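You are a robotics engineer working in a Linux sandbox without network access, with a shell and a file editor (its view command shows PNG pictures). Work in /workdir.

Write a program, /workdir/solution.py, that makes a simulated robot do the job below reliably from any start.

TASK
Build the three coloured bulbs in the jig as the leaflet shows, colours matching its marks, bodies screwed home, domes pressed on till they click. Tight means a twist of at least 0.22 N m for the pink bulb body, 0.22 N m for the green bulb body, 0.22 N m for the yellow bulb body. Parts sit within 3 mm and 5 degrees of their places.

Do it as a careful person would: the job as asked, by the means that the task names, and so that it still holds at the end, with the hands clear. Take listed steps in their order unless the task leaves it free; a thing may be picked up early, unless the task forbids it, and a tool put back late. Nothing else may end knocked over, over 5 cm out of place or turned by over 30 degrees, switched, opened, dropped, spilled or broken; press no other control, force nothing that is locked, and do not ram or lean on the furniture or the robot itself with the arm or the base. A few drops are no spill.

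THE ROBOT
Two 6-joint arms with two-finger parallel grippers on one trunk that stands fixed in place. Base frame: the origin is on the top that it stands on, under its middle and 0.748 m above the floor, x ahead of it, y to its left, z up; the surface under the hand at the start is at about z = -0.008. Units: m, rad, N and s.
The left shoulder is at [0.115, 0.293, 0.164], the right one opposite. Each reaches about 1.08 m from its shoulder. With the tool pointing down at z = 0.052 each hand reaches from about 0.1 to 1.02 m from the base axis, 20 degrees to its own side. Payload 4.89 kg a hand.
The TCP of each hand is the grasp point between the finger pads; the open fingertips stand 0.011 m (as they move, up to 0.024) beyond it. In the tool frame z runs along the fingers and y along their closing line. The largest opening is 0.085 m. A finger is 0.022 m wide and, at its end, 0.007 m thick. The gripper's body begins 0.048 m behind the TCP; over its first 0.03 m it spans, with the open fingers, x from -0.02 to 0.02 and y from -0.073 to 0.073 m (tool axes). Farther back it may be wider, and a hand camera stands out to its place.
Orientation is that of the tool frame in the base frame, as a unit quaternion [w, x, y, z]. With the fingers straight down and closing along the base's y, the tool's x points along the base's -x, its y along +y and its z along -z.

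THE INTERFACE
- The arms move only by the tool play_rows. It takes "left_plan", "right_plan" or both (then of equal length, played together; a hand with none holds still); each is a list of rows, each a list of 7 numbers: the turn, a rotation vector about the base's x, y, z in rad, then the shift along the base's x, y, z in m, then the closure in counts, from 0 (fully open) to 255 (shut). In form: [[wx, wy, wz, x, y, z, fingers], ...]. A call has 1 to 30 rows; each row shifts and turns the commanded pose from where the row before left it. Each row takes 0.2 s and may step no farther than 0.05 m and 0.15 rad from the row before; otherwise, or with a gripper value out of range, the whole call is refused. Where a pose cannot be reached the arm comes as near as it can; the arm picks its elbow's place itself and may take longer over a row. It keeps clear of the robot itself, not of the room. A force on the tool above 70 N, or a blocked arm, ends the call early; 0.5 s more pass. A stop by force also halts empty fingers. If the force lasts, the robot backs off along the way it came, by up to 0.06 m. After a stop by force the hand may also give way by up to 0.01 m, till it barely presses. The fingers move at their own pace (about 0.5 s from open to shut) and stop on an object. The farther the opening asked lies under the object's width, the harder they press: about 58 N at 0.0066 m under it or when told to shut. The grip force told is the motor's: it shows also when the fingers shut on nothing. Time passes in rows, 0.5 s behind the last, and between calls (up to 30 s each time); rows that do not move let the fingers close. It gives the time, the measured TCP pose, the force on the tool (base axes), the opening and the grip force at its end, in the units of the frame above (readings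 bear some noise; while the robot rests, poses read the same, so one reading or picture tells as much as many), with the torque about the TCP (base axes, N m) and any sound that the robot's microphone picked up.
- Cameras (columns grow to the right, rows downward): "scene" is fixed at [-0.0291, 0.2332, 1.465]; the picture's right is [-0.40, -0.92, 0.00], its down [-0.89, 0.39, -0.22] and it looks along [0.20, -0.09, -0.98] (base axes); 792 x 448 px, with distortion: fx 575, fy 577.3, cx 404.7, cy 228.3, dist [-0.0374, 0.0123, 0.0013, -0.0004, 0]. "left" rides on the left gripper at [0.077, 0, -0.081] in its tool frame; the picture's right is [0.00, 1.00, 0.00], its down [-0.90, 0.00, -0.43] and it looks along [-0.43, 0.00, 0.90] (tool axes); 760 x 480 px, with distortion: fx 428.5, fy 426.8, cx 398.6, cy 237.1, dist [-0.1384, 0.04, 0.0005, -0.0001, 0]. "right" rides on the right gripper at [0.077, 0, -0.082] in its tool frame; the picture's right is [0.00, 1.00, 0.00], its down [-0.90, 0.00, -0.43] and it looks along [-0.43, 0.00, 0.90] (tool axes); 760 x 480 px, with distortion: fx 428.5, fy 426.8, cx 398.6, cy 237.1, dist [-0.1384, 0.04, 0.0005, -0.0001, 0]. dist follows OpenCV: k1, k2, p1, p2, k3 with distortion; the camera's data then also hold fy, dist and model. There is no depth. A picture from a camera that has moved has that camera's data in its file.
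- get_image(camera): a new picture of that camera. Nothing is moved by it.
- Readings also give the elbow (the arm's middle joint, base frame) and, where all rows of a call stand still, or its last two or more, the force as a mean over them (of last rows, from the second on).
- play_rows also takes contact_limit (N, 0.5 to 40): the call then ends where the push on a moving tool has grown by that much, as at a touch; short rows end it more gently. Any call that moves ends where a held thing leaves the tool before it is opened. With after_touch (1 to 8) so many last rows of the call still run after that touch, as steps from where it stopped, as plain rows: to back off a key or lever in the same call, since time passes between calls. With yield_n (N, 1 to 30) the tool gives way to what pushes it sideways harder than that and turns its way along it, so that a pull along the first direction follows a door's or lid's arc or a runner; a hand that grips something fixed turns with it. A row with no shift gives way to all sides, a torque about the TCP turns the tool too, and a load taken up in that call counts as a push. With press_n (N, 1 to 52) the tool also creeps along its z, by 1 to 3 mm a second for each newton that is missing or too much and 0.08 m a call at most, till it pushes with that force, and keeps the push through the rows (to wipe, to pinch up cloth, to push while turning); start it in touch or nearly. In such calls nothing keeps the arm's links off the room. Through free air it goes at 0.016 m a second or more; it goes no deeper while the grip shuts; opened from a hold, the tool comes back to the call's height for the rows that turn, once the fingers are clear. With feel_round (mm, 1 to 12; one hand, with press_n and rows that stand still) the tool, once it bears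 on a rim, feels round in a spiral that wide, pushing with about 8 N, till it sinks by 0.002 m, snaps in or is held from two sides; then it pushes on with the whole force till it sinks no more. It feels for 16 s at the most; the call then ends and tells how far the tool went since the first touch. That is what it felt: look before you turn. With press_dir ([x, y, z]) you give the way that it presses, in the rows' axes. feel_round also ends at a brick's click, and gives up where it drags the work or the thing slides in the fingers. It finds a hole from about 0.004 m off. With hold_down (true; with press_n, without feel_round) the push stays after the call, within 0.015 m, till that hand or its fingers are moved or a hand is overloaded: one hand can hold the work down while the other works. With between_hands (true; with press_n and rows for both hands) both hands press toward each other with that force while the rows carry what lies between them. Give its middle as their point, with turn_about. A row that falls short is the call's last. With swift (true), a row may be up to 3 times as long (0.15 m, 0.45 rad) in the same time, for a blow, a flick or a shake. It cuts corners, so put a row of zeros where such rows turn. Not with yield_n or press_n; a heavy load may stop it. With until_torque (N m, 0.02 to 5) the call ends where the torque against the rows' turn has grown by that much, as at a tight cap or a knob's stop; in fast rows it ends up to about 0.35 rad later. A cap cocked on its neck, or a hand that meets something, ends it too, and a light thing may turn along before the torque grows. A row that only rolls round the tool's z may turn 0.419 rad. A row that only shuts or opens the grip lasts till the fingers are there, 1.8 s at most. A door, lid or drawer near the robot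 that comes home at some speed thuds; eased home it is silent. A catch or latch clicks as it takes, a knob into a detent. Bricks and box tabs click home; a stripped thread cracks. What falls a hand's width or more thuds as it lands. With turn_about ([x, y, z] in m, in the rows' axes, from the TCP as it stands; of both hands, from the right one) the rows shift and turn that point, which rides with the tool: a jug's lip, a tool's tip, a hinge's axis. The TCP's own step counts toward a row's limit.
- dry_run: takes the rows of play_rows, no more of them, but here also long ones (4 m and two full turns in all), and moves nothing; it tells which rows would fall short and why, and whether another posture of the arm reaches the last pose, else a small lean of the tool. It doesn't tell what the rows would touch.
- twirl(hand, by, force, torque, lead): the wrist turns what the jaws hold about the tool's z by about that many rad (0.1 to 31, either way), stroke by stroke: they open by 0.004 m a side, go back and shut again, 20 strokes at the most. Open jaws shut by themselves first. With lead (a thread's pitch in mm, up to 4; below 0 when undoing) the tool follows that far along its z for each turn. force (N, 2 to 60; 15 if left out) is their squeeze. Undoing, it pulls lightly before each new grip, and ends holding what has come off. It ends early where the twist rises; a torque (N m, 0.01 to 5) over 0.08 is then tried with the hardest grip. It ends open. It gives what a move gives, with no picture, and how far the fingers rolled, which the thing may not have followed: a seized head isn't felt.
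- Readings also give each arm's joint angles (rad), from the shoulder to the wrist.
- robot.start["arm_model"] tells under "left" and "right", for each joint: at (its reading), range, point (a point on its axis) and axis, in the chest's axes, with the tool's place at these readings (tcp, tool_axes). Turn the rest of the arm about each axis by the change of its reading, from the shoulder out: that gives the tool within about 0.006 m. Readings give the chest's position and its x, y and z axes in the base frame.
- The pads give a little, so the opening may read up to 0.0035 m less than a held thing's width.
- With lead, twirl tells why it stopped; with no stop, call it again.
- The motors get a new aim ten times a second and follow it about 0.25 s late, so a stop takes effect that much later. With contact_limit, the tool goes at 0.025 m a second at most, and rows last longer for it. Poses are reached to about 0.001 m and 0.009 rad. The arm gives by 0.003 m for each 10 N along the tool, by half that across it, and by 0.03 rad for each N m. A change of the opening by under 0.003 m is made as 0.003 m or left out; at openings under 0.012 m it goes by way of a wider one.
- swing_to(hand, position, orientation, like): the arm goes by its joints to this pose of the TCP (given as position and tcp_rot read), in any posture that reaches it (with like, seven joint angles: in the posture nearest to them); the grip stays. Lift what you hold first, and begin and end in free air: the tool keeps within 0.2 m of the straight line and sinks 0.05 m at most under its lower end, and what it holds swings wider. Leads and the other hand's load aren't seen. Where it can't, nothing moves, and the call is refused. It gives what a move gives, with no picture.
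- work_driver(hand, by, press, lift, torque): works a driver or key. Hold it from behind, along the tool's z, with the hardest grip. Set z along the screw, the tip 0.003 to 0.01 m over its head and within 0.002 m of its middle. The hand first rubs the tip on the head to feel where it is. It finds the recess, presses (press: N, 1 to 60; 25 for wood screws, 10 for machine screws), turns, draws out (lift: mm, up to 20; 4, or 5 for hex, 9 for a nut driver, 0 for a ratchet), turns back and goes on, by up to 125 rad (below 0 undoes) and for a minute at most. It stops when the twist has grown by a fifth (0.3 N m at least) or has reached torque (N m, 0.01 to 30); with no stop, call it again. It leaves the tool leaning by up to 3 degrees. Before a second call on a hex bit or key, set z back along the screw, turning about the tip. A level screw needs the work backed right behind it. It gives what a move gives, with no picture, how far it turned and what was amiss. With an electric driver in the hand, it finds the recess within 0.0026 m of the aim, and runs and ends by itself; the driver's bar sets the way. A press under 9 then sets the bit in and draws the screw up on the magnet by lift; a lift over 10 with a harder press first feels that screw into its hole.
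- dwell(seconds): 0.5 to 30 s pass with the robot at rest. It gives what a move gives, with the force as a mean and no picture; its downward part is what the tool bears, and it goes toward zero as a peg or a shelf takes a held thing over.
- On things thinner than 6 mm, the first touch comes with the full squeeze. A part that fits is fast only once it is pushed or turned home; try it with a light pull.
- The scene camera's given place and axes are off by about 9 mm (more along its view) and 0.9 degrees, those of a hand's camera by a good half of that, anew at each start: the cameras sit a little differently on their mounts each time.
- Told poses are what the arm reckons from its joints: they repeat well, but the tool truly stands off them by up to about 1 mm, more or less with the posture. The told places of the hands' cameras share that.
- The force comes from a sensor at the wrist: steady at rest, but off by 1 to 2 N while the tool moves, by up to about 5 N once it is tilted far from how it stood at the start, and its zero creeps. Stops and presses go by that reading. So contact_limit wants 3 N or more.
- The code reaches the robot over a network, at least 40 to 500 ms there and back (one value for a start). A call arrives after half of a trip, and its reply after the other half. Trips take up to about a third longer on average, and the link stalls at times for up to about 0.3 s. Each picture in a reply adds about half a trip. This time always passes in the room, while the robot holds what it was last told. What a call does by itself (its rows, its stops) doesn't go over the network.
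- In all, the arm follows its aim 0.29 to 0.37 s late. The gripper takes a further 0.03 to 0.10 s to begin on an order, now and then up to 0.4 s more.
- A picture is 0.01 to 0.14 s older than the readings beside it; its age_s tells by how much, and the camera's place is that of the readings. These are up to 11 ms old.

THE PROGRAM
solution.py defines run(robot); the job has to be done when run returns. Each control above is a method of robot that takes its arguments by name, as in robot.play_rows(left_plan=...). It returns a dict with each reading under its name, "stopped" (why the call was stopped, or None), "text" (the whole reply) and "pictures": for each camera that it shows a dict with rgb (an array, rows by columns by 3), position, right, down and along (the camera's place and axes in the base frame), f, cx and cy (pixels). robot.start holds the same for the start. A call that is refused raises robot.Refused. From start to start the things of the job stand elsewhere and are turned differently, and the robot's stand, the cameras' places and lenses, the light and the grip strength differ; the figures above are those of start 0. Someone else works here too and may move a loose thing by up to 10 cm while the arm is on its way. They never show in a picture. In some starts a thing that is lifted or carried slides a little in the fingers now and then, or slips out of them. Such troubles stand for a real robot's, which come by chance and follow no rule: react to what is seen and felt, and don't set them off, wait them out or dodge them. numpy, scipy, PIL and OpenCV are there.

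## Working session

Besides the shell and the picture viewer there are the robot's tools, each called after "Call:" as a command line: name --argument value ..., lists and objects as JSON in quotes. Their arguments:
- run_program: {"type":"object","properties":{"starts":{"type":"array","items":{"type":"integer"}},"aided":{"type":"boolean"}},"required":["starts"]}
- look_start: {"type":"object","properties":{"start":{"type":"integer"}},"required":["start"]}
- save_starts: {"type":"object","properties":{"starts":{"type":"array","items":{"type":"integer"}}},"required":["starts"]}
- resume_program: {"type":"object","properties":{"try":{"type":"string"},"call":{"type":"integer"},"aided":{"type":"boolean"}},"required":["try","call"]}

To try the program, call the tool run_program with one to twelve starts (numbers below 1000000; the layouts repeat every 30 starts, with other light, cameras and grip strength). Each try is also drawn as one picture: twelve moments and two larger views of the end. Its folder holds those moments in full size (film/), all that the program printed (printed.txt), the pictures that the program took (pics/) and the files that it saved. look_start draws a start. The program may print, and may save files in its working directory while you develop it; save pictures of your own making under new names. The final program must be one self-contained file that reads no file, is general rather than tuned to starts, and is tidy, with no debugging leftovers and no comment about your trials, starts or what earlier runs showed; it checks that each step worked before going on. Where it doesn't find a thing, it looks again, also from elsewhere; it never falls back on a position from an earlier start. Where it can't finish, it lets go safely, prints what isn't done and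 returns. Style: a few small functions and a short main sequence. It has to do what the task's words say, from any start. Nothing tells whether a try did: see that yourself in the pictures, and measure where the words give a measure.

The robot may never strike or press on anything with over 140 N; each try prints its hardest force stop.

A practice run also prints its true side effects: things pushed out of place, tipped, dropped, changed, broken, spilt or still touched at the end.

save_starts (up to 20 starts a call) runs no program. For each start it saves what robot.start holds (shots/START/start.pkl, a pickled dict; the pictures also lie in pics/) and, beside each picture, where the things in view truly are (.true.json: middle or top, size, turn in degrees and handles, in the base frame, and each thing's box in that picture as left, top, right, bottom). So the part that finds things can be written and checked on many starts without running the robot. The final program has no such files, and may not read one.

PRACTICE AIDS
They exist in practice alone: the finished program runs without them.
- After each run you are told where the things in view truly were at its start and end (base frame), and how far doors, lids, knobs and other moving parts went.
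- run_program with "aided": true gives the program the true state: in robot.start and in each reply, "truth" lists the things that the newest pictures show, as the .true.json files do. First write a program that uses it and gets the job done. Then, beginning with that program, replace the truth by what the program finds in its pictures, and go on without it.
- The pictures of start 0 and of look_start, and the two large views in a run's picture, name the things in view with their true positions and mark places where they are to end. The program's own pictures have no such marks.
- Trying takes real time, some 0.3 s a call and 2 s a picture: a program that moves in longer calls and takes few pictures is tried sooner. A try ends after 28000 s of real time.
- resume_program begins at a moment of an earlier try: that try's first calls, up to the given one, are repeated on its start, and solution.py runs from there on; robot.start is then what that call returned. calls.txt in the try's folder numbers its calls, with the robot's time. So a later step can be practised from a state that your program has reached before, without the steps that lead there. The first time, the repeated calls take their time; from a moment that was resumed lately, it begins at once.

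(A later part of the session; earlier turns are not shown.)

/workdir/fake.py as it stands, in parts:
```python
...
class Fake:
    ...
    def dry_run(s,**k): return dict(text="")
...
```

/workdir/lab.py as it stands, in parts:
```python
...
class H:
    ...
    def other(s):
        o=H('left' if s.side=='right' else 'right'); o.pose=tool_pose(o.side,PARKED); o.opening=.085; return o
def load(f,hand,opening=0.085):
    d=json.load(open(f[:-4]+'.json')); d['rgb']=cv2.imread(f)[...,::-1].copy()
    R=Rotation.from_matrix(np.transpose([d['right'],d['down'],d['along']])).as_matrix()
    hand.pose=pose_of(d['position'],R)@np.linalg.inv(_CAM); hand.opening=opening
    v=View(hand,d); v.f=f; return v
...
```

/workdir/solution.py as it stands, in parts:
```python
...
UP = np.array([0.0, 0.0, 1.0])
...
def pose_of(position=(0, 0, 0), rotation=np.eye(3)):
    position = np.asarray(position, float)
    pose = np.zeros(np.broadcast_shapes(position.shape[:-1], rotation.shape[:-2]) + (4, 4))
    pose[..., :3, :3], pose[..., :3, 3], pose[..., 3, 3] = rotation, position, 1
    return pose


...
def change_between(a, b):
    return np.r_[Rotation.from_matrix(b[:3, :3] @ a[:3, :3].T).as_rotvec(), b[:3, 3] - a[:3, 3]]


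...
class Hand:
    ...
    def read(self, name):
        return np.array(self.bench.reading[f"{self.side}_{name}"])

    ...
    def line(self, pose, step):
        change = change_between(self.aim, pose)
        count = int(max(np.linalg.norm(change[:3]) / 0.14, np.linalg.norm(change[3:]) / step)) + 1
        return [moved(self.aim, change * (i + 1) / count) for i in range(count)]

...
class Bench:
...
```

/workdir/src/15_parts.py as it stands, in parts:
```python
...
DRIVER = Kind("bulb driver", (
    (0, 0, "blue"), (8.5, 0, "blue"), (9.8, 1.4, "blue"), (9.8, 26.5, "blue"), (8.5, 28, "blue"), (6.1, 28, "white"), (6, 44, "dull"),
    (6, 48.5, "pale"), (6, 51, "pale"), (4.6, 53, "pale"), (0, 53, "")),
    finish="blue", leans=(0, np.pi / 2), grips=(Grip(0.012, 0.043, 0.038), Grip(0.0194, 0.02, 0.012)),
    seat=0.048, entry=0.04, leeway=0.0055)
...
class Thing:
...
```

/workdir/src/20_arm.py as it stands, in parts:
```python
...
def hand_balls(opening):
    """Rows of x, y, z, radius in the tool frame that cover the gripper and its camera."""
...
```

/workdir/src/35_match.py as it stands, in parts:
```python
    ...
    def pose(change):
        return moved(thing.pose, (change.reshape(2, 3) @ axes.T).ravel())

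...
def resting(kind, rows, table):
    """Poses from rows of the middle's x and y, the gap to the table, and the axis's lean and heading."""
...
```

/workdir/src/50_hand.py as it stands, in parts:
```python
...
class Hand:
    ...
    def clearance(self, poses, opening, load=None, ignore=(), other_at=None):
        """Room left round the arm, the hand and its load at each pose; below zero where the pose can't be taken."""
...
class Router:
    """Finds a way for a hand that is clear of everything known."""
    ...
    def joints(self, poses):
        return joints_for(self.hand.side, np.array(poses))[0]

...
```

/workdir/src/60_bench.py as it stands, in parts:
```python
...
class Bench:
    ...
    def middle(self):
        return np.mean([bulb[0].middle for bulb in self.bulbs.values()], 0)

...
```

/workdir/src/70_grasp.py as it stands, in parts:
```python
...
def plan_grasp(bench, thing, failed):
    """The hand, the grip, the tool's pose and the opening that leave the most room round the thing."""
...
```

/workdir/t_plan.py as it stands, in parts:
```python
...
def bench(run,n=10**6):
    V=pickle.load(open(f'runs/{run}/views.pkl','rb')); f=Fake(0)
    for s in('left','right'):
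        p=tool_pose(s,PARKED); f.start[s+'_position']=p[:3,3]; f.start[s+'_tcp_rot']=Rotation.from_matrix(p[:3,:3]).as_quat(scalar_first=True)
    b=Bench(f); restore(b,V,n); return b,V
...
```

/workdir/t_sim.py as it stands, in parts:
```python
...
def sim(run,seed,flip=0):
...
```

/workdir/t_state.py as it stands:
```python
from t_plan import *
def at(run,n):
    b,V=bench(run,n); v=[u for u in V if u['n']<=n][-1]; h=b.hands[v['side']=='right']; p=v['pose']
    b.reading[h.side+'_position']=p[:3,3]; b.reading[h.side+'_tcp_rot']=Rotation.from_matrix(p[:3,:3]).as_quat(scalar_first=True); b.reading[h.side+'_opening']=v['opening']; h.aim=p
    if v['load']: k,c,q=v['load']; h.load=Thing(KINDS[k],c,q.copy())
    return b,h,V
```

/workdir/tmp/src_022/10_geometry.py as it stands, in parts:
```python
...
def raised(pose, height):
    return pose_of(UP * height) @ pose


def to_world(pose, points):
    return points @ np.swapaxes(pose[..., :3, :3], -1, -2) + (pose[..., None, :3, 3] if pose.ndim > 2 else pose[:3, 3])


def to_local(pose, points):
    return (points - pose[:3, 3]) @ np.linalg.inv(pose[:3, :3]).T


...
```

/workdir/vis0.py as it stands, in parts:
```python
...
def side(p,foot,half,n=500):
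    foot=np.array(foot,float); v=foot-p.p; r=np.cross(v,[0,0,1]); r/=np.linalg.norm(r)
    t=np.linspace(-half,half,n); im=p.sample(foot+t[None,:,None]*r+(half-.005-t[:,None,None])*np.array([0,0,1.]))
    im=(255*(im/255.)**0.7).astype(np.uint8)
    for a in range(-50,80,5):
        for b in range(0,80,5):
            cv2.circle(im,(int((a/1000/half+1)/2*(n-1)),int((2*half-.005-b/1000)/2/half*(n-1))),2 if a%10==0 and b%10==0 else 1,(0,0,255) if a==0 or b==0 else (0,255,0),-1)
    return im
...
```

```bash
cd /workdir && cat > tmp/x.py <<'EOF'
from t_state import *
b,V=bench('022_start59',120); b.loose=[t for t in b.loose if t.kind is not DRIVER]
for p in ((.2,.1),(.45,.4),(.3,.3),(.5,-.45)):
    out=[]
    for hd in np.arange(8)*np.pi/4:
        t=Thing(DRIVER,'',resting(DRIVER,np.array([*p,0,np.pi/2,hd]),b.table))
        h,gr,g,o=plan_grasp(b,t,[]); B=hand_balls(gr.width); c=to_local(t.pose,to_world(g,B[:,:3]))
        out.append(f"{h.side[0]}{gr.width*1000:.0f} {np.degrees(np.arccos(-g[:3,2]@t.pose[:3,2])):.0f} {'S' if (c[:,2]>1.25*B[:,3]+.003).all() else '--'}{(c[:,2]-B[:,3]).min()*1000:.0f}")
    print(p,out)
EOF
python - < tmp/x.py > tmp/a.txt & cat > tmp/y.py <<'EOF'
from t_sim import *
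import traceback
_w2=Router.winding_route
def w2(r):
    try: return _w2(r)
    except Trouble:
        print([f.name for f in traceback.extract_stack()][-7:],r.tight,r.joints(r.ends).round(2),r.ends[:,:3,3],r.hand.other.pose[:3,3],r.hand.opening,r.hand.other.opening); raise
Router.winding_route=w2
sim('022_start58',2,.6)
EOF
python - < tmp/y.py; wait; cat tmp/a.txt
```

```text
022_start58 2 [down pink bulb body g0.0555 rel0 lean0][down heat sink g0.0455 rel0 lean0][rrt['build', 'set_down', 'hand_over', 'park', 'travel', 'way', 'w2'] [-0.013   0.0618] [[ 0.05 -0.54  2.51  2.29  0.38  3.09]
 [-2.75 -0.35  1.95  1.6   1.57 -0.  ]] [[ 0.3071 -0.0485  0.3186]
 [-0.2088 -0.6759  0.3095]] [0.3302 0.0202 0.3   ] 0.052000000000000005 0.0192
Trying again: the right arm finds no clear way.
FAIL the right arm finds no clear way pink light disc [ 0.4996 -0.2496  0.0048] 2.4
(0.2, 0.1) ['l19 81 ---78', 'l19 90 ---91', 'r12 36 S23', 'r19 54 S7', 'l19 54 S7', 'l19 63 ---37', 'l12 36 S23', 'l19 81 ---78']
(0.45, 0.4) ['l19 36 S5', 'l19 36 S5', 'l19 36 S5', 'l19 54 S7', 'r19 36 S5', 'l19 36 S5', 'l19 63 S8', 'l19 54 S7']
(0.3, 0.3) ['l19 36 S5', 'l19 36 S5', 'r19 63 S8', 'r19 63 S8', 'r19 54 S7', 'r19 54 S7', 'l19 63 S8', 'l19 36 S5']
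(0.5, -0.45) ['r19 45 S7', 'r19 54 S7', 'r19 63 S8', 'r19 36 S5', 'r19 63 S8', 'r19 36 S5', 'r19 36 S5', 'r19 36 S5']
```

```bash
cd /workdir && python - <<'EOF'
import pickle
s=pickle.load(open('shots/0/start.pkl','rb'))
for side in('left','right'):
    m=s['arm_model'][side]; print([j['range'] for j in m['joints']] if 'joints' in m else m)
EOF
grep -n "JOINT_RANGE\|joints_for(.*)\[1\]" src/*.py | cut -c1-170
```

```text
{'at': [-0.41103, -0.0096, 0.00017, 1.738, 1.7291, 1.57045, -0.41068], 'range': [[-2.96706, 2.96706], [-1.65806, 1.95477], [0.0, 0.0], [0.03491, 2.86234], [-1.15192, 4.76475], [-2.96706, 2.96706], [-3.05433, 3.05433]], 'point': [[0.06, 0.42, 0.0], [0.1151, 0.2935, 0.0], [0.1151, 0.2935, 0.0], [0.0591, 0.412, 0.425], [0.414, 0.5666, 0.3635], [0.4647, 0.4502, 0.3635], [0.5565, 0.4902, 0.2636]], 'axis': [[0.0, 0.0, -1.0], [-0.3995, 0.9167, 0.0], [0.0, 0.0, 0.0], [-0.3995, 0.9167, 0.0], [0.3995, -0.9167, 0.0], [0.9167, 0.3995, 0.0007], [-0.0008, 0.0, 1.0]], 'slides': [False, False, False, False, False, False, False], 'tcp': [0.5566, 0.4902, 0.1215], 'tool_axes': [[-1.0, -0.0004, -0.0008], [-0.0004, 1.0, 0.0], [0.0008, 0.0, -1.0]]}
{'at': [0.62413, 0.2714, 0.0, 1.36642, 1.63764, 1.57062, 0.62396], 'range': [[-2.96706, 2.96706], [-1.65806, 1.95477], [0.0, 0.0], [0.03491, 2.86234], [-1.15192, 4.76475], [-2.96706, 2.96706], [-3.05433, 3.05433]], 'point': [[0.06, -0.42, 0.0], [-0.0206, -0.308, 0.0], [-0.0206, -0.308, 0.0], [0.1484, -0.3478, 0.4095], [0.4658, -0.1192, 0.3833], [0.3915, -0.0161, 0.3833], [0.4727, 0.0423, 0.2833]], 'axis': [[0.0, 0.0, 1.0], [-0.5843, 0.8115, 0.0], [0.0, 0.0, 0.0], [-0.5843, 0.8115, 0.0], [0.5843, -0.8115, 0.0], [-0.8115, -0.5843, 0.0], [-0.0001, 0.0001, -1.0]], 'slides': [False, False, False, False, False, False, False], 'tcp': [0.4727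, 0.0423, 0.1412], 'tool_axes': [[-1.0, -0.0001, 0.0001], [-0.0001, 1.0, 0.0001], [-0.0001, 0.0001, -1.0]]}
src/20_arm.py:6:JOINT_RANGE = np.array([[-2.9, -1.5, 0.3, -1.0, 0.4, -2.95], [2.9, 1.85, 2.8, 4.6, 2.7, 2.95]])
src/20_arm.py:38:    return joints, (radius > 0.17) & ((joints > JOINT_RANGE[0]) & (joints < JOINT_RANGE[1])).all(-1)
src/50_hand.py:57:        usable = joints_for(self.side, poses)[1]
src/50_hand.py:187:        if not joints_for(self.hand.side, np.array(stops[1:]))[1].all():
```

```bash
cd /workdir && cat > tmp/x.py <<'EOF'
from t_state import *
b,h,V=at('023_start35',588)
t=min(b.loose,key=lambda t:np.linalg.norm(t.middle-h.pose[:3,3]))
P=np.array([raised(h.pose,d) for d in (0,.005,.01,.015,.025)]); print(h.pose[:3,3],h.clearance(P,.0445,ignore=[t]))
for run,n in (('021_start31',90),('019_start66',90),('021_start83',410),('022_start24',90),('017_start7',90),('021_start43',90),('022_start58',90)):
    b,V=bench(run,n)
    for t in b.loose:
        if np.hypot(t.middle[0]-.06,abs(t.middle[1])-.42)<.14:
            h,gr,g,o=plan_grasp(b,t,[]); print(run,t.name,h.side,round(np.degrees(np.arccos(-g[2,2]))),h.clearance(np.array([raised(g,d) for d in (0,.01,.025)]),gr.width,ignore=[t]))
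EOF
python - < tmp/x.py
```

```text
[0.1067 0.3158 0.0236] [0.0039 0.0038 0.0039 0.0041 0.0049]
021_start31 yellow light disc left 18 [0.0082 0.0084 0.0094]
019_start66 heat sink right 18 [0.0018 0.002  0.0031]
021_start83 green light disc right 27 [0.0124 0.0169 0.0183]
021_start83 pink light disc left 18 [0.0042 0.0041 0.0048]
021_start83 pink bulb dome left 9 [0.0119 0.0119 0.0124]
022_start24 pink light disc left 18 [0.0116 0.0115 0.0122]
017_start7 heat sink right 18 [0.0071 0.0071 0.008 ]
021_start43 heat sink right 18 [0.009  0.0091 0.0101]
021_start43 pink bulb dome right 27 [0.0165 0.0225 0.0241]
022_start58 green light disc left 18 [0.0054 0.0054 0.0062]
```

```bash
cd /workdir && cat > tmp/probe.py <<'EOF'


def run(robot):
    b=Bench(robot); h=b.hands[1]
    print(h.read('joint angles'),h.other.read('joint angles'),h.pose[:3].round(3).tolist())
    for name,goal in (('up',raised(h.aim,.025)),('back',h.aim@pose_of(-UP*.025)),('zero',h.aim)):
        P=h.line(goal,0.005); rows=[[*map(float,change_between(a,c)),152] for a,c in zip([h.aim]+P,P)]
        print(name,robot.dry_run(right_plan=rows)['text'][:300])
    robot.dwell(seconds=.5)
EOF
cat src/*.py tmp/probe.py > solution.py
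```

```text
(no output)
```

Call:
resume_program --try "023_start35" --call 590

```text
start 35: the program ran to its end; ended at 1515 s after 4 calls; force stops 0; side effects: lb sink green is still touched; picture: runs/026_start35/film.png
truly, at the start (base frame, m): bulb driver middle [0.518, 0.156, 0.019], turned 166.0 degrees; heat sink middle [0.291, 0.428, 0.0], turned -80.0 degrees; pink light disc middle [0.176, -0.18, -0.001], turned 71.0 degrees; bulb driver middle [0.399, 0.365, 0.019], turned -67.0 degrees; heat sink middle [0.157, 0.299, 0.0], turned -101.0 degrees; green light disc middle [0.2, -0.108, -0.001], turned -135.0 degrees; bulb driver middle [0.331, 0.267, 0.019], turned -4.0 degrees; heat sink middle [0.451, 0.29, 0.0], turned 168.0 degrees; yellow light disc middle [0.218, -0.361, -0.001], turned -33.0 degrees; pink bulb body middle [0.239, 0.004, 0.024], turned -132.0 degrees; pink bulb dome middle [0.474, -0.168, 0.014], turned 168.0 degrees; green bulb body middle [0.366, -0.141, 0.024], turned 45.0 degrees; green bulb dome middle [0.363, -0.297, 0.014], turned -166.0 degrees; yellow bulb body middle [0.189, 0.194, 0.024], turned -77.0 degrees; yellow bulb dome middle [0.486, -0.314, 0.014], turned -9.0 degrees; leaflet middle [0.678, -0.093, 0.125], turned -89.0 degrees
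truly, at the end (base frame, m): 
[ 1.248  0.689  0.     1.6    2.501  1.339 -0.819] [-2.749 -0.353  0.     1.951  1.602  1.573  0.   ] [[0.474, -0.867, -0.154, 0.107], [-0.825, -0.498, 0.267, 0.316], [-0.308, 0.0, -0.951, 0.024]]
up right hand would fall short: row 2, 3, 4, 5 (row 2: the arm would meet the robot's body; short by 0.005 m and 0.0 rad; no clear posture reaches the last pose from here)
back every row is in reach
zero every row is in reach
```

```bash
cd /workdir && ls && wc -l src/*.py && cat build.sh && cat src/00_head.py src/10_geometry.py src/15_parts.py src/20_arm.py
```

```text
base0.py
build.sh
cal0.py
cover.py
dev.py
drop.py
drytest.py
ed.py
fake.py
jig0.py
lab.py
lf.sh
lg.sh
pics
runs
sheet.py
shots
solution.py
src
start0
state.py
stats.py
t_ba.py
t_dry.py
t_find.py
t_leaf.py
t_leaf2.py
t_load.py
t_odd.py
t_plan.py
t_prof.py
t_rack.py
t_route.py
t_scores.py
t_sim.py
t_slip.py
t_state.py
t_zero.py
tmp
truth.py
vis0.py
    9 src/00_head.py
   58 src/10_geometry.py
  151 src/15_parts.py
   73 src/20_arm.py
  123 src/30_view.py
  168 src/35_match.py
   75 src/40_fixtures.py
  233 src/50_hand.py
  155 src/60_bench.py
  232 src/70_grasp.py
  198 src/80_job.py
 1475 total
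#!/bin/sh
cd /workdir; if [ "$1" = final ]; then cat src/*.py > solution.py; else cat src/*.py dev.py $1 > solution.py; fi; python -c "import ast;ast.parse(open('solution.py').read())" && wc -l solution.py
"""Builds three coloured bulbs in the jig: bodies, drivers, heat sinks, light discs, domes."""
from contextlib import suppress
from dataclasses import dataclass, replace
from functools import cache, cached_property

import cv2
import numpy as np
from scipy.spatial.transform import Rotation

# ---------------------------------------------------------------- geometry

UP = np.array([0.0, 0.0, 1.0])
DOWNWARD = np.diag([-1.0, 1.0, -1.0])


def unit(v):
    return v / np.maximum(np.linalg.norm(v, axis=-1, keepdims=True), 1e-12)


def turn(axis, angle):
    """Rotation matrices about the x, y or z axis."""
    return Rotation.from_rotvec(np.multiply.outer(angle, np.eye(3)["xyz".index(axis)])).as_matrix()


def pose_of(position=(0, 0, 0), rotation=np.eye(3)):
    position = np.asarray(position, float)
    pose = np.zeros(np.broadcast_shapes(position.shape[:-1], rotation.shape[:-2]) + (4, 4))
    pose[..., :3, :3], pose[..., :3, 3], pose[..., 3, 3] = rotation, position, 1
    return pose


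def moved(pose, change):
    """The pose turned about its own origin by change[:3] and shifted by change[3:]."""
    return pose_of(pose[:3, 3] + change[3:], Rotation.from_rotvec(change[:3]).as_matrix() @ pose[:3, :3])


def change_between(a, b):
    return np.r_[Rotation.from_matrix(b[:3, :3] @ a[:3, :3].T).as_rotvec(), b[:3, 3] - a[:3, 3]]


def raised(pose, height):
    return pose_of(UP * height) @ pose


def to_world(pose, points):
    return points @ np.swapaxes(pose[..., :3, :3], -1, -2) + (pose[..., None, :3, 3] if pose.ndim > 2 else pose[:3, 3])


def to_local(pose, points):
    return (points - pose[:3, 3]) @ np.linalg.inv(pose[:3, :3]).T


def lean(pose):
    """Angle between the pose's z axis and straight up."""
    return np.arccos(np.clip(pose[..., 2, 2], -1, 1))


def distance_to(solid, points):
    """Signed distance to a box (pose, three half sizes) or a cylinder (pose, radius and half height)."""
    pose, half = solid
    p = abs(to_local(pose, points))
    if len(half) == 2:
        p = np.stack([np.hypot(p[..., 0], p[..., 1]), p[..., 2]], -1)
    out = p - half
    return np.linalg.norm(np.maximum(out, 0), axis=-1) + np.minimum(out.max(-1), 0)


# ---------------------------------------------------------------- the parts

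COLOURS = ("pink", "green", "yellow")


@dataclass(frozen=True)
class Grip:
    width: float
    height: float               # over the part's foot
    lowest: float               # the fingertips stay above this height
    squeeze: float = 0.011      # how far under the width the fingers aim


@dataclass(frozen=True, eq=False)
class Kind:
    """A turned part. Its outline lists radius and height in mm and the finish from there on, outside first."""
    name: str
    outline: tuple
    finish: str = ""            # by which it is spotted, besides its own colour
    leans: tuple = (0.0,)       # of its axis, in the ways that it can lie
    grips: tuple = ()           # the first is for building, the second for getting it out of a bad lie
    seat: float = 0.0           # of the placed part's foot over the table
    entry: float = 0.0          # how far over its seat the part is still free
    leeway: float = 0.004       # a touch this near to the seat's height means that the part is in
    travel: float = 0.0         # how far it sinks from its seat when it is made fast
    squashes: tuple = (0.0,)    # shares of its width that it may lose in the grip

    @cached_property
    def corners(self):
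        return np.array([corner[:2] for corner in self.outline]) / 1000

    @cached_property
    def normals(self):
        return unit(np.diff(self.corners, axis=0)[:, ::-1] * [1, -1])

    @cached_property
    def radius(self):
        return self.corners[:, 0].max()

    @cached_property
    def height(self):
        return self.corners[:, 1].max()

    @cached_property
    def section(self):
        """Where there is material, by height and radius in quarter millimetres."""
        image = np.zeros((400, 400), np.uint8)
        cv2.fillPoly(image, [np.int32(self.corners * 4000)], 1)
        return cv2.polylines(image, [np.int32(self.corners * 4000)], False, 0, 3) > 0

    def distance(self, points):
        """From points in the part's frame to its surface."""
        flat = np.stack([np.hypot(points[..., 0], points[..., 1]), points[..., 2]], -1)[..., None, :] - self.corners[:-1]
        sides = np.diff(self.corners, axis=0)
        share = np.clip((flat * sides).sum(-1) / (sides ** 2).sum(-1), 0, 1)
        return np.linalg.norm(flat - share[..., None] * sides, axis=-1).min(-1)


BODY = Kind("bulb body", (
    (0, 0, "dull"), (8, 0, "dull"), (11.9, 4.3, "dull"), (12.4, 17, "pale"), (16.5, 34, "pale"), (27.4, 51.2, "own"),
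    (28.3, 61.8, "white"), (19.9, 61.8, "pale"), (18, 55.4, "pale"), (10, 35.2, "pale"), (10, 26, "pale"), (0, 26, "")),
    finish="white", leans=(0, 1.2, np.pi), grips=(Grip(0.0555, 0.058, 0.044), Grip(0.024, 0.011, 0.003)),
    seat=0.0276, entry=0.019, travel=0.0058)
DRIVER = Kind("bulb driver", (
    (0, 0, "blue"), (8.5, 0, "blue"), (9.8, 1.4, "blue"), (9.8, 26.5, "blue"), (8.5, 28, "blue"), (6.1, 28, "white"), (6, 44, "dull"),
    (6, 48.5, "pale"), (6, 51, "pale"), (4.6, 53, "pale"), (0, 53, "")),
    finish="blue", leans=(0, np.pi / 2), grips=(Grip(0.012, 0.043, 0.038), Grip(0.0194, 0.02, 0.012)),
    seat=0.048, entry=0.04, leeway=0.0055)
SINK = Kind("heat sink", (
    (7.2, 0, "white"), (18, 0, "dull"), (19.4, 5.6, "white"), (23, 5.6, "dull"), (23, 13.05, "pale"), (21.55, 15, "white"),
    (6.3, 15, "dull"), (7.2, 0, "")),
    finish="white", leans=(0, 0.4, np.pi / 2, np.pi), grips=(Grip(0.0455, 0.01, 0.0075),), seat=0.0781, entry=0.027, leeway=0.003)
DISC = Kind("light disc", (
    (6.5, 0, "own"), (19.9, 0, "own"), (20.2, 3, "own"), (9.6, 3, "pale"), (9.65, 12.1, "white"), (6.35, 12.1, "dull"), (6.5, 0, "")),
    leans=(0, 0.4, 2.4, np.pi), grips=(Grip(0.0192, 0.008, 0.0045), Grip(0.04, 0.0015, 0.0015)), seat=0.093, entry=0.012)
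DOME = Kind("bulb dome", (
    (24.3, 0, "own"), (28.3, 0, "own"), (29.2, 5.5, "own"), (29.3, 15, "own"), (27.9, 22.8, "own"), (25.7, 27.9, "own"), (22.9, 33, "own"),
    (15.1, 39.4, "own"), (7, 41.8, "own"), (0, 42.3, "own"), (0, 39, "own"), (19, 31, "own"), (25, 12, "own"), (24.3, 0, "")),
    leans=(0, 0.55, 1.9, np.pi), grips=(Grip(0.0555, 0.011, 0.003, 0.004),), seat=0.085, entry=0.025, travel=0.0013,
    squashes=(0.015, 0.035, 0.055, 0.075, 0.095, 0.115))
SOCKET = Kind("socket", (
    (0, 12, "dark"), (30, 12, "dark"), (30, 14, "dull"), (19.8, 22.2, "dark"), (20, 43, "dull"), (15.1, 43, "dark"), (14, 21.8, "dull"),
    (0, 21.8, "")))
RING = Kind("ring", ((0, 6, "wood"), (17.8, 6, "dark"), (17.8, 26, "pale"), (13.8, 26, "dark"), (13.8, 6, "wood"), (0, 6, "")))


def swept(outline, angles):
    """Radius and height, turned about the z axis."""
    radius, height, angles = np.broadcast_arrays(outline[..., 0], outline[..., 1], angles)
    return np.stack([radius * np.cos(angles), radius * np.sin(angles), height], -1)


@dataclass(eq=False)
class Thing:
    kind: Kind
    colour: str
    pose: np.ndarray            # origin in the middle of the foot, z along the axis
    score: float = 0.0

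    @property
    def name(self):
        return f"{self.colour} {self.kind.name}".strip()

    @property
    def middle(self):
        return to_world(self.pose, UP * self.kind.height / 2)

    def solids(self):
        """A stack of three cylinders that covers the thing."""
        radii, heights = self.kind.corners.T
        levels = np.linspace(0, self.kind.height, 4)
        wide = [radii[(heights > a - 0.009) & (heights < b + 0.007)].max() for a, b in zip(levels, levels[1:])]
        return [(self.pose @ pose_of(UP * (a + levels[1] / 2)), (r, levels[1] / 2)) for a, r in zip(levels, wide)]

    def hull(self):
        return to_world(self.pose, swept(self.kind.corners[1:10, None], np.arange(10) * np.pi / 5).reshape(-1, 3))

    def hides(self, points, eye):
        points, eye = to_local(self.pose, points), to_local(self.pose, eye)
        rays = unit(eye - points)
        nearest = ((UP * self.kind.height / 2 - points) * rays).sum(1)
        along = np.maximum(nearest[:, None] + np.arange(-0.042, 0.042, 0.001), 0.001)
        x, y, z = 4000 * (points[:, None] + along[..., None] * rays[:, None]).T
        return self.kind.section[tuple(np.clip([z, np.hypot(x, y)], 0, 399).astype(int))].any(0)

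    def contour(self, view, others=()):
        """Points on the edges that the view should show, and the edges' directions there."""
        corners, normals = self.kind.corners, self.kind.normals
        eye = to_local(self.pose, view.pose[:3, 3])
        bearing = np.arctan2(eye[1], eye[0])
        gain, bar = normals[:, 0] * np.hypot(eye[0], eye[1]), (normals * (corners[:-1] - [0, eye[2]])).sum(1)
        points, directions = [], []
        for i, (a, b) in enumerate(zip(corners, corners[1:])):
            angles = np.linspace(-np.pi, np.pi, int(a[0] * 2500), endpoint=False)
            before, after = gain[i - 1] * np.cos(angles) > bar[i - 1], gain[i] * np.cos(angles) > bar[i]
            sharp = normals[i - 1] @ normals[i] < 0.3 or self.kind.outline[i - 1][2] != self.kind.outline[i][2]
            angles = bearing + angles[before | after if sharp else before ^ after]
            points.append(swept(a, angles))
            directions.append(swept(np.array([1, 0]), angles + np.pi / 2))
            if abs(bar[i]) < abs(gain[i]) and a[0] + b[0] > 0:
                line = np.linspace(a, b, int(np.linalg.norm(b - a) * 400) + 2)[1:-1]
                for angle in bearing + np.arccos(bar[i] / gain[i]) * np.array([-1, 1]):
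                    points.append(swept(line, angle))
                    directions.append(swept(unit(b - a) + 0 * line, angle))
        points, directions = to_world(self.pose, np.vstack(points)), np.vstack(directions) @ self.pose[:3, :3].T
        seen = view.locate(points)[2]
        for thing in (self, *others):
            seen[seen] = ~thing.hides(points[seen], view.pose[:3, 3])
        return points[seen], directions[seen]


# ---------------------------------------------------------------- the arms' shape (the left mirrors the right)

MIRROR = {"right": np.eye(4), "left": np.diag([1.0, -1.0, 1.0, 1.0])}
HUB = np.array([0.06, -0.42, 0.1637])
FOOT_PLATE, UPPER_ARM, FOREARM, SIDESTEP, WRIST, TOOL = 0.2, 0.425, 0.392, 0.134, 0.1, 0.242
JOINT_RANGE = np.array([[-2.9, -1.5, 0.3, -1.0, 0.4, -2.95], [2.9, 1.85, 2.8, 4.6, 2.7, 2.95]])
CAMERA_AT, CAMERA_ALONG = np.array([0.077, 0, -0.081]), np.array([-0.43, 0, 0.903])
MAST = [(pose_of([0, 0, 0.04]), (0.055, 0.05)),
        (pose_of([-0.02, 0, 0.1]), (0.095, 0.03, 0.02)),
        (pose_of([-0.097, 0, 0.5], turn("y", -0.225)), (0.025, 0.42))]
MAST_BALLS = np.vstack([[0, 0, 0.03, 0.05], np.linspace([-0.09, 0, 0.1, 0.03], [0.05, 0, 0.1, 0.03], 6),
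                        np.linspace([-0.01, 0, 0.12, 0.022], [-0.1, 0, 0.5, 0.022], 16)])


def tool_pose(side, joints):
    swing, lift, elbow, pitch, yaw, roll = np.moveaxis(np.asarray(joints, float), -1, 0)
    slope = lift + elbow - pitch
    out = UPPER_ARM * np.sin(lift) + FOREARM * np.sin(lift + elbow) + WRIST * np.cos(slope)
    high = UPPER_ARM * np.cos(lift) + FOREARM * np.cos(lift + elbow) - WRIST * np.sin(slope)
    wrist = pose_of(np.stack([out, SIDESTEP + 0 * out, high], -1),
                    turn("y", slope) @ turn("x", np.pi / 2 - yaw) @ turn("z", -roll) @ DOWNWARD)
    return MIRROR[side] @ pose_of(HUB, turn("z", swing)) @ wrist @ pose_of(UP * TOOL) @ MIRROR[side]


def joints_for(side, poses):
    """Elbow-up joint angles for each tool pose, and whether the arm reaches it."""
    poses = MIRROR[side] @ poses @ MIRROR[side]
    x, y, z = (poses[:, :3, 3] - TOOL * poses[:, :3, 2] - HUB).T
    radius = np.maximum(np.hypot(x, y), SIDESTEP)
    swing = (np.arctan2(y, x) - np.arcsin(SIDESTEP / radius) + np.pi) % (2 * np.pi) - np.pi
    r = turn("z", -swing) @ poses[:, :3, :3] @ DOWNWARD
    slope = np.arctan2(r[:, 0, 2], r[:, 2, 2])
    out, high = np.sqrt(radius ** 2 - SIDESTEP ** 2) - WRIST * np.cos(slope), z + WRIST * np.sin(slope)
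    elbow = np.arccos(np.clip((out ** 2 + high ** 2 - UPPER_ARM ** 2 - FOREARM ** 2) / (2 * UPPER_ARM * FOREARM), -1, 1))
    lift = np.arctan2(out, high) - np.arctan2(FOREARM * np.sin(elbow), UPPER_ARM + FOREARM * np.cos(elbow))
    joints = np.stack([swing, lift, elbow, lift + elbow - slope, np.arccos(np.clip(-r[:, 1, 2], -1, 1)),
                       -np.arctan2(r[:, 1, 0], r[:, 1, 1])], -1)
    return joints, (radius > 0.17) & ((joints > JOINT_RANGE[0]) & (joints < JOINT_RANGE[1])).all(-1)


def arm_balls(side, joints):
    """Centres and radii of balls that cover the arm; the first 14 are its column, shoulder and upper arm."""
    swing, lift, elbow, pitch = joints.T[:4]
    across, zero = np.array([0.0, 1.0, 0.0]), np.zeros((len(joints), 3))
    bend = turn("y", lift)[..., 2] * UPPER_ARM
    end = bend + turn("y", lift + elbow)[..., 2] * FOREARM
    knuckle, ahead = end + SIDESTEP * across, turn("y", lift + elbow - pitch)[..., 0]
    links = [(zero - 0.15 * UP, zero, 0.078, 4), (zero + 0.08 * across, zero + 0.15 * across, 0.068, 2),
             (zero + 0.138 * across, bend + 0.138 * across, 0.058, 8), (bend + 0.15 * across, bend, 0.068, 3),
             (bend, end, 0.048, 8), (end - 0.015 * across, knuckle, 0.046, 4),
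             (knuckle - 0.02 * ahead, knuckle + WRIST * ahead, 0.046, 3)]
    centres = np.concatenate([np.linspace(a, b, n, axis=1) for a, b, _, n in links], 1)
    radii = np.concatenate([[radius] * n for _, _, radius, n in links])
    return to_world(MIRROR[side] @ pose_of(HUB, turn("z", swing)), centres), radii


def fingertip(opening):
    """How far the fingertips stand beyond the TCP."""
    return np.sqrt(0.057 ** 2 - (opening / 2 - 0.005) ** 2) - 0.0328


def hand_balls(opening):
    """Rows of x, y, z, radius in the tool frame that cover the gripper and its camera."""
    y, tip = opening / 2, fingertip(opening)
    finger = [(x, y + 0.0037, tip - back, 0.0045) for x in (-0.0075, 0, 0.0075) for back in (0.0042, 0.012)]
    finger += [(x * wide, y + out, tip - back, radius) for x in (-1, 1) for wide, out, back, radius in
               ((0.005, 0.007, 0.022, 0.008), (0.004, 0.01, 0.034, 0.011), (0.006, 0.015, 0.048, 0.015))]
    finger += [(0, 0.024 + 0.75 * y, tip - 0.066, 0.02), (0, 0.043 + 0.25 * y, -0.066, 0.021)]
    stem = [(0, 0, z, 0.042) for z in np.linspace(-0.26, -0.09, 6)]
    camera = [(0.05, 0, -0.115, 0.025), (0.085, -0.012, -0.094, 0.026), (0.085, 0.012, -0.094, 0.026)]
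    return np.vstack([finger, np.array(finger) * [1, -1, 1, 1], stem, camera])
```

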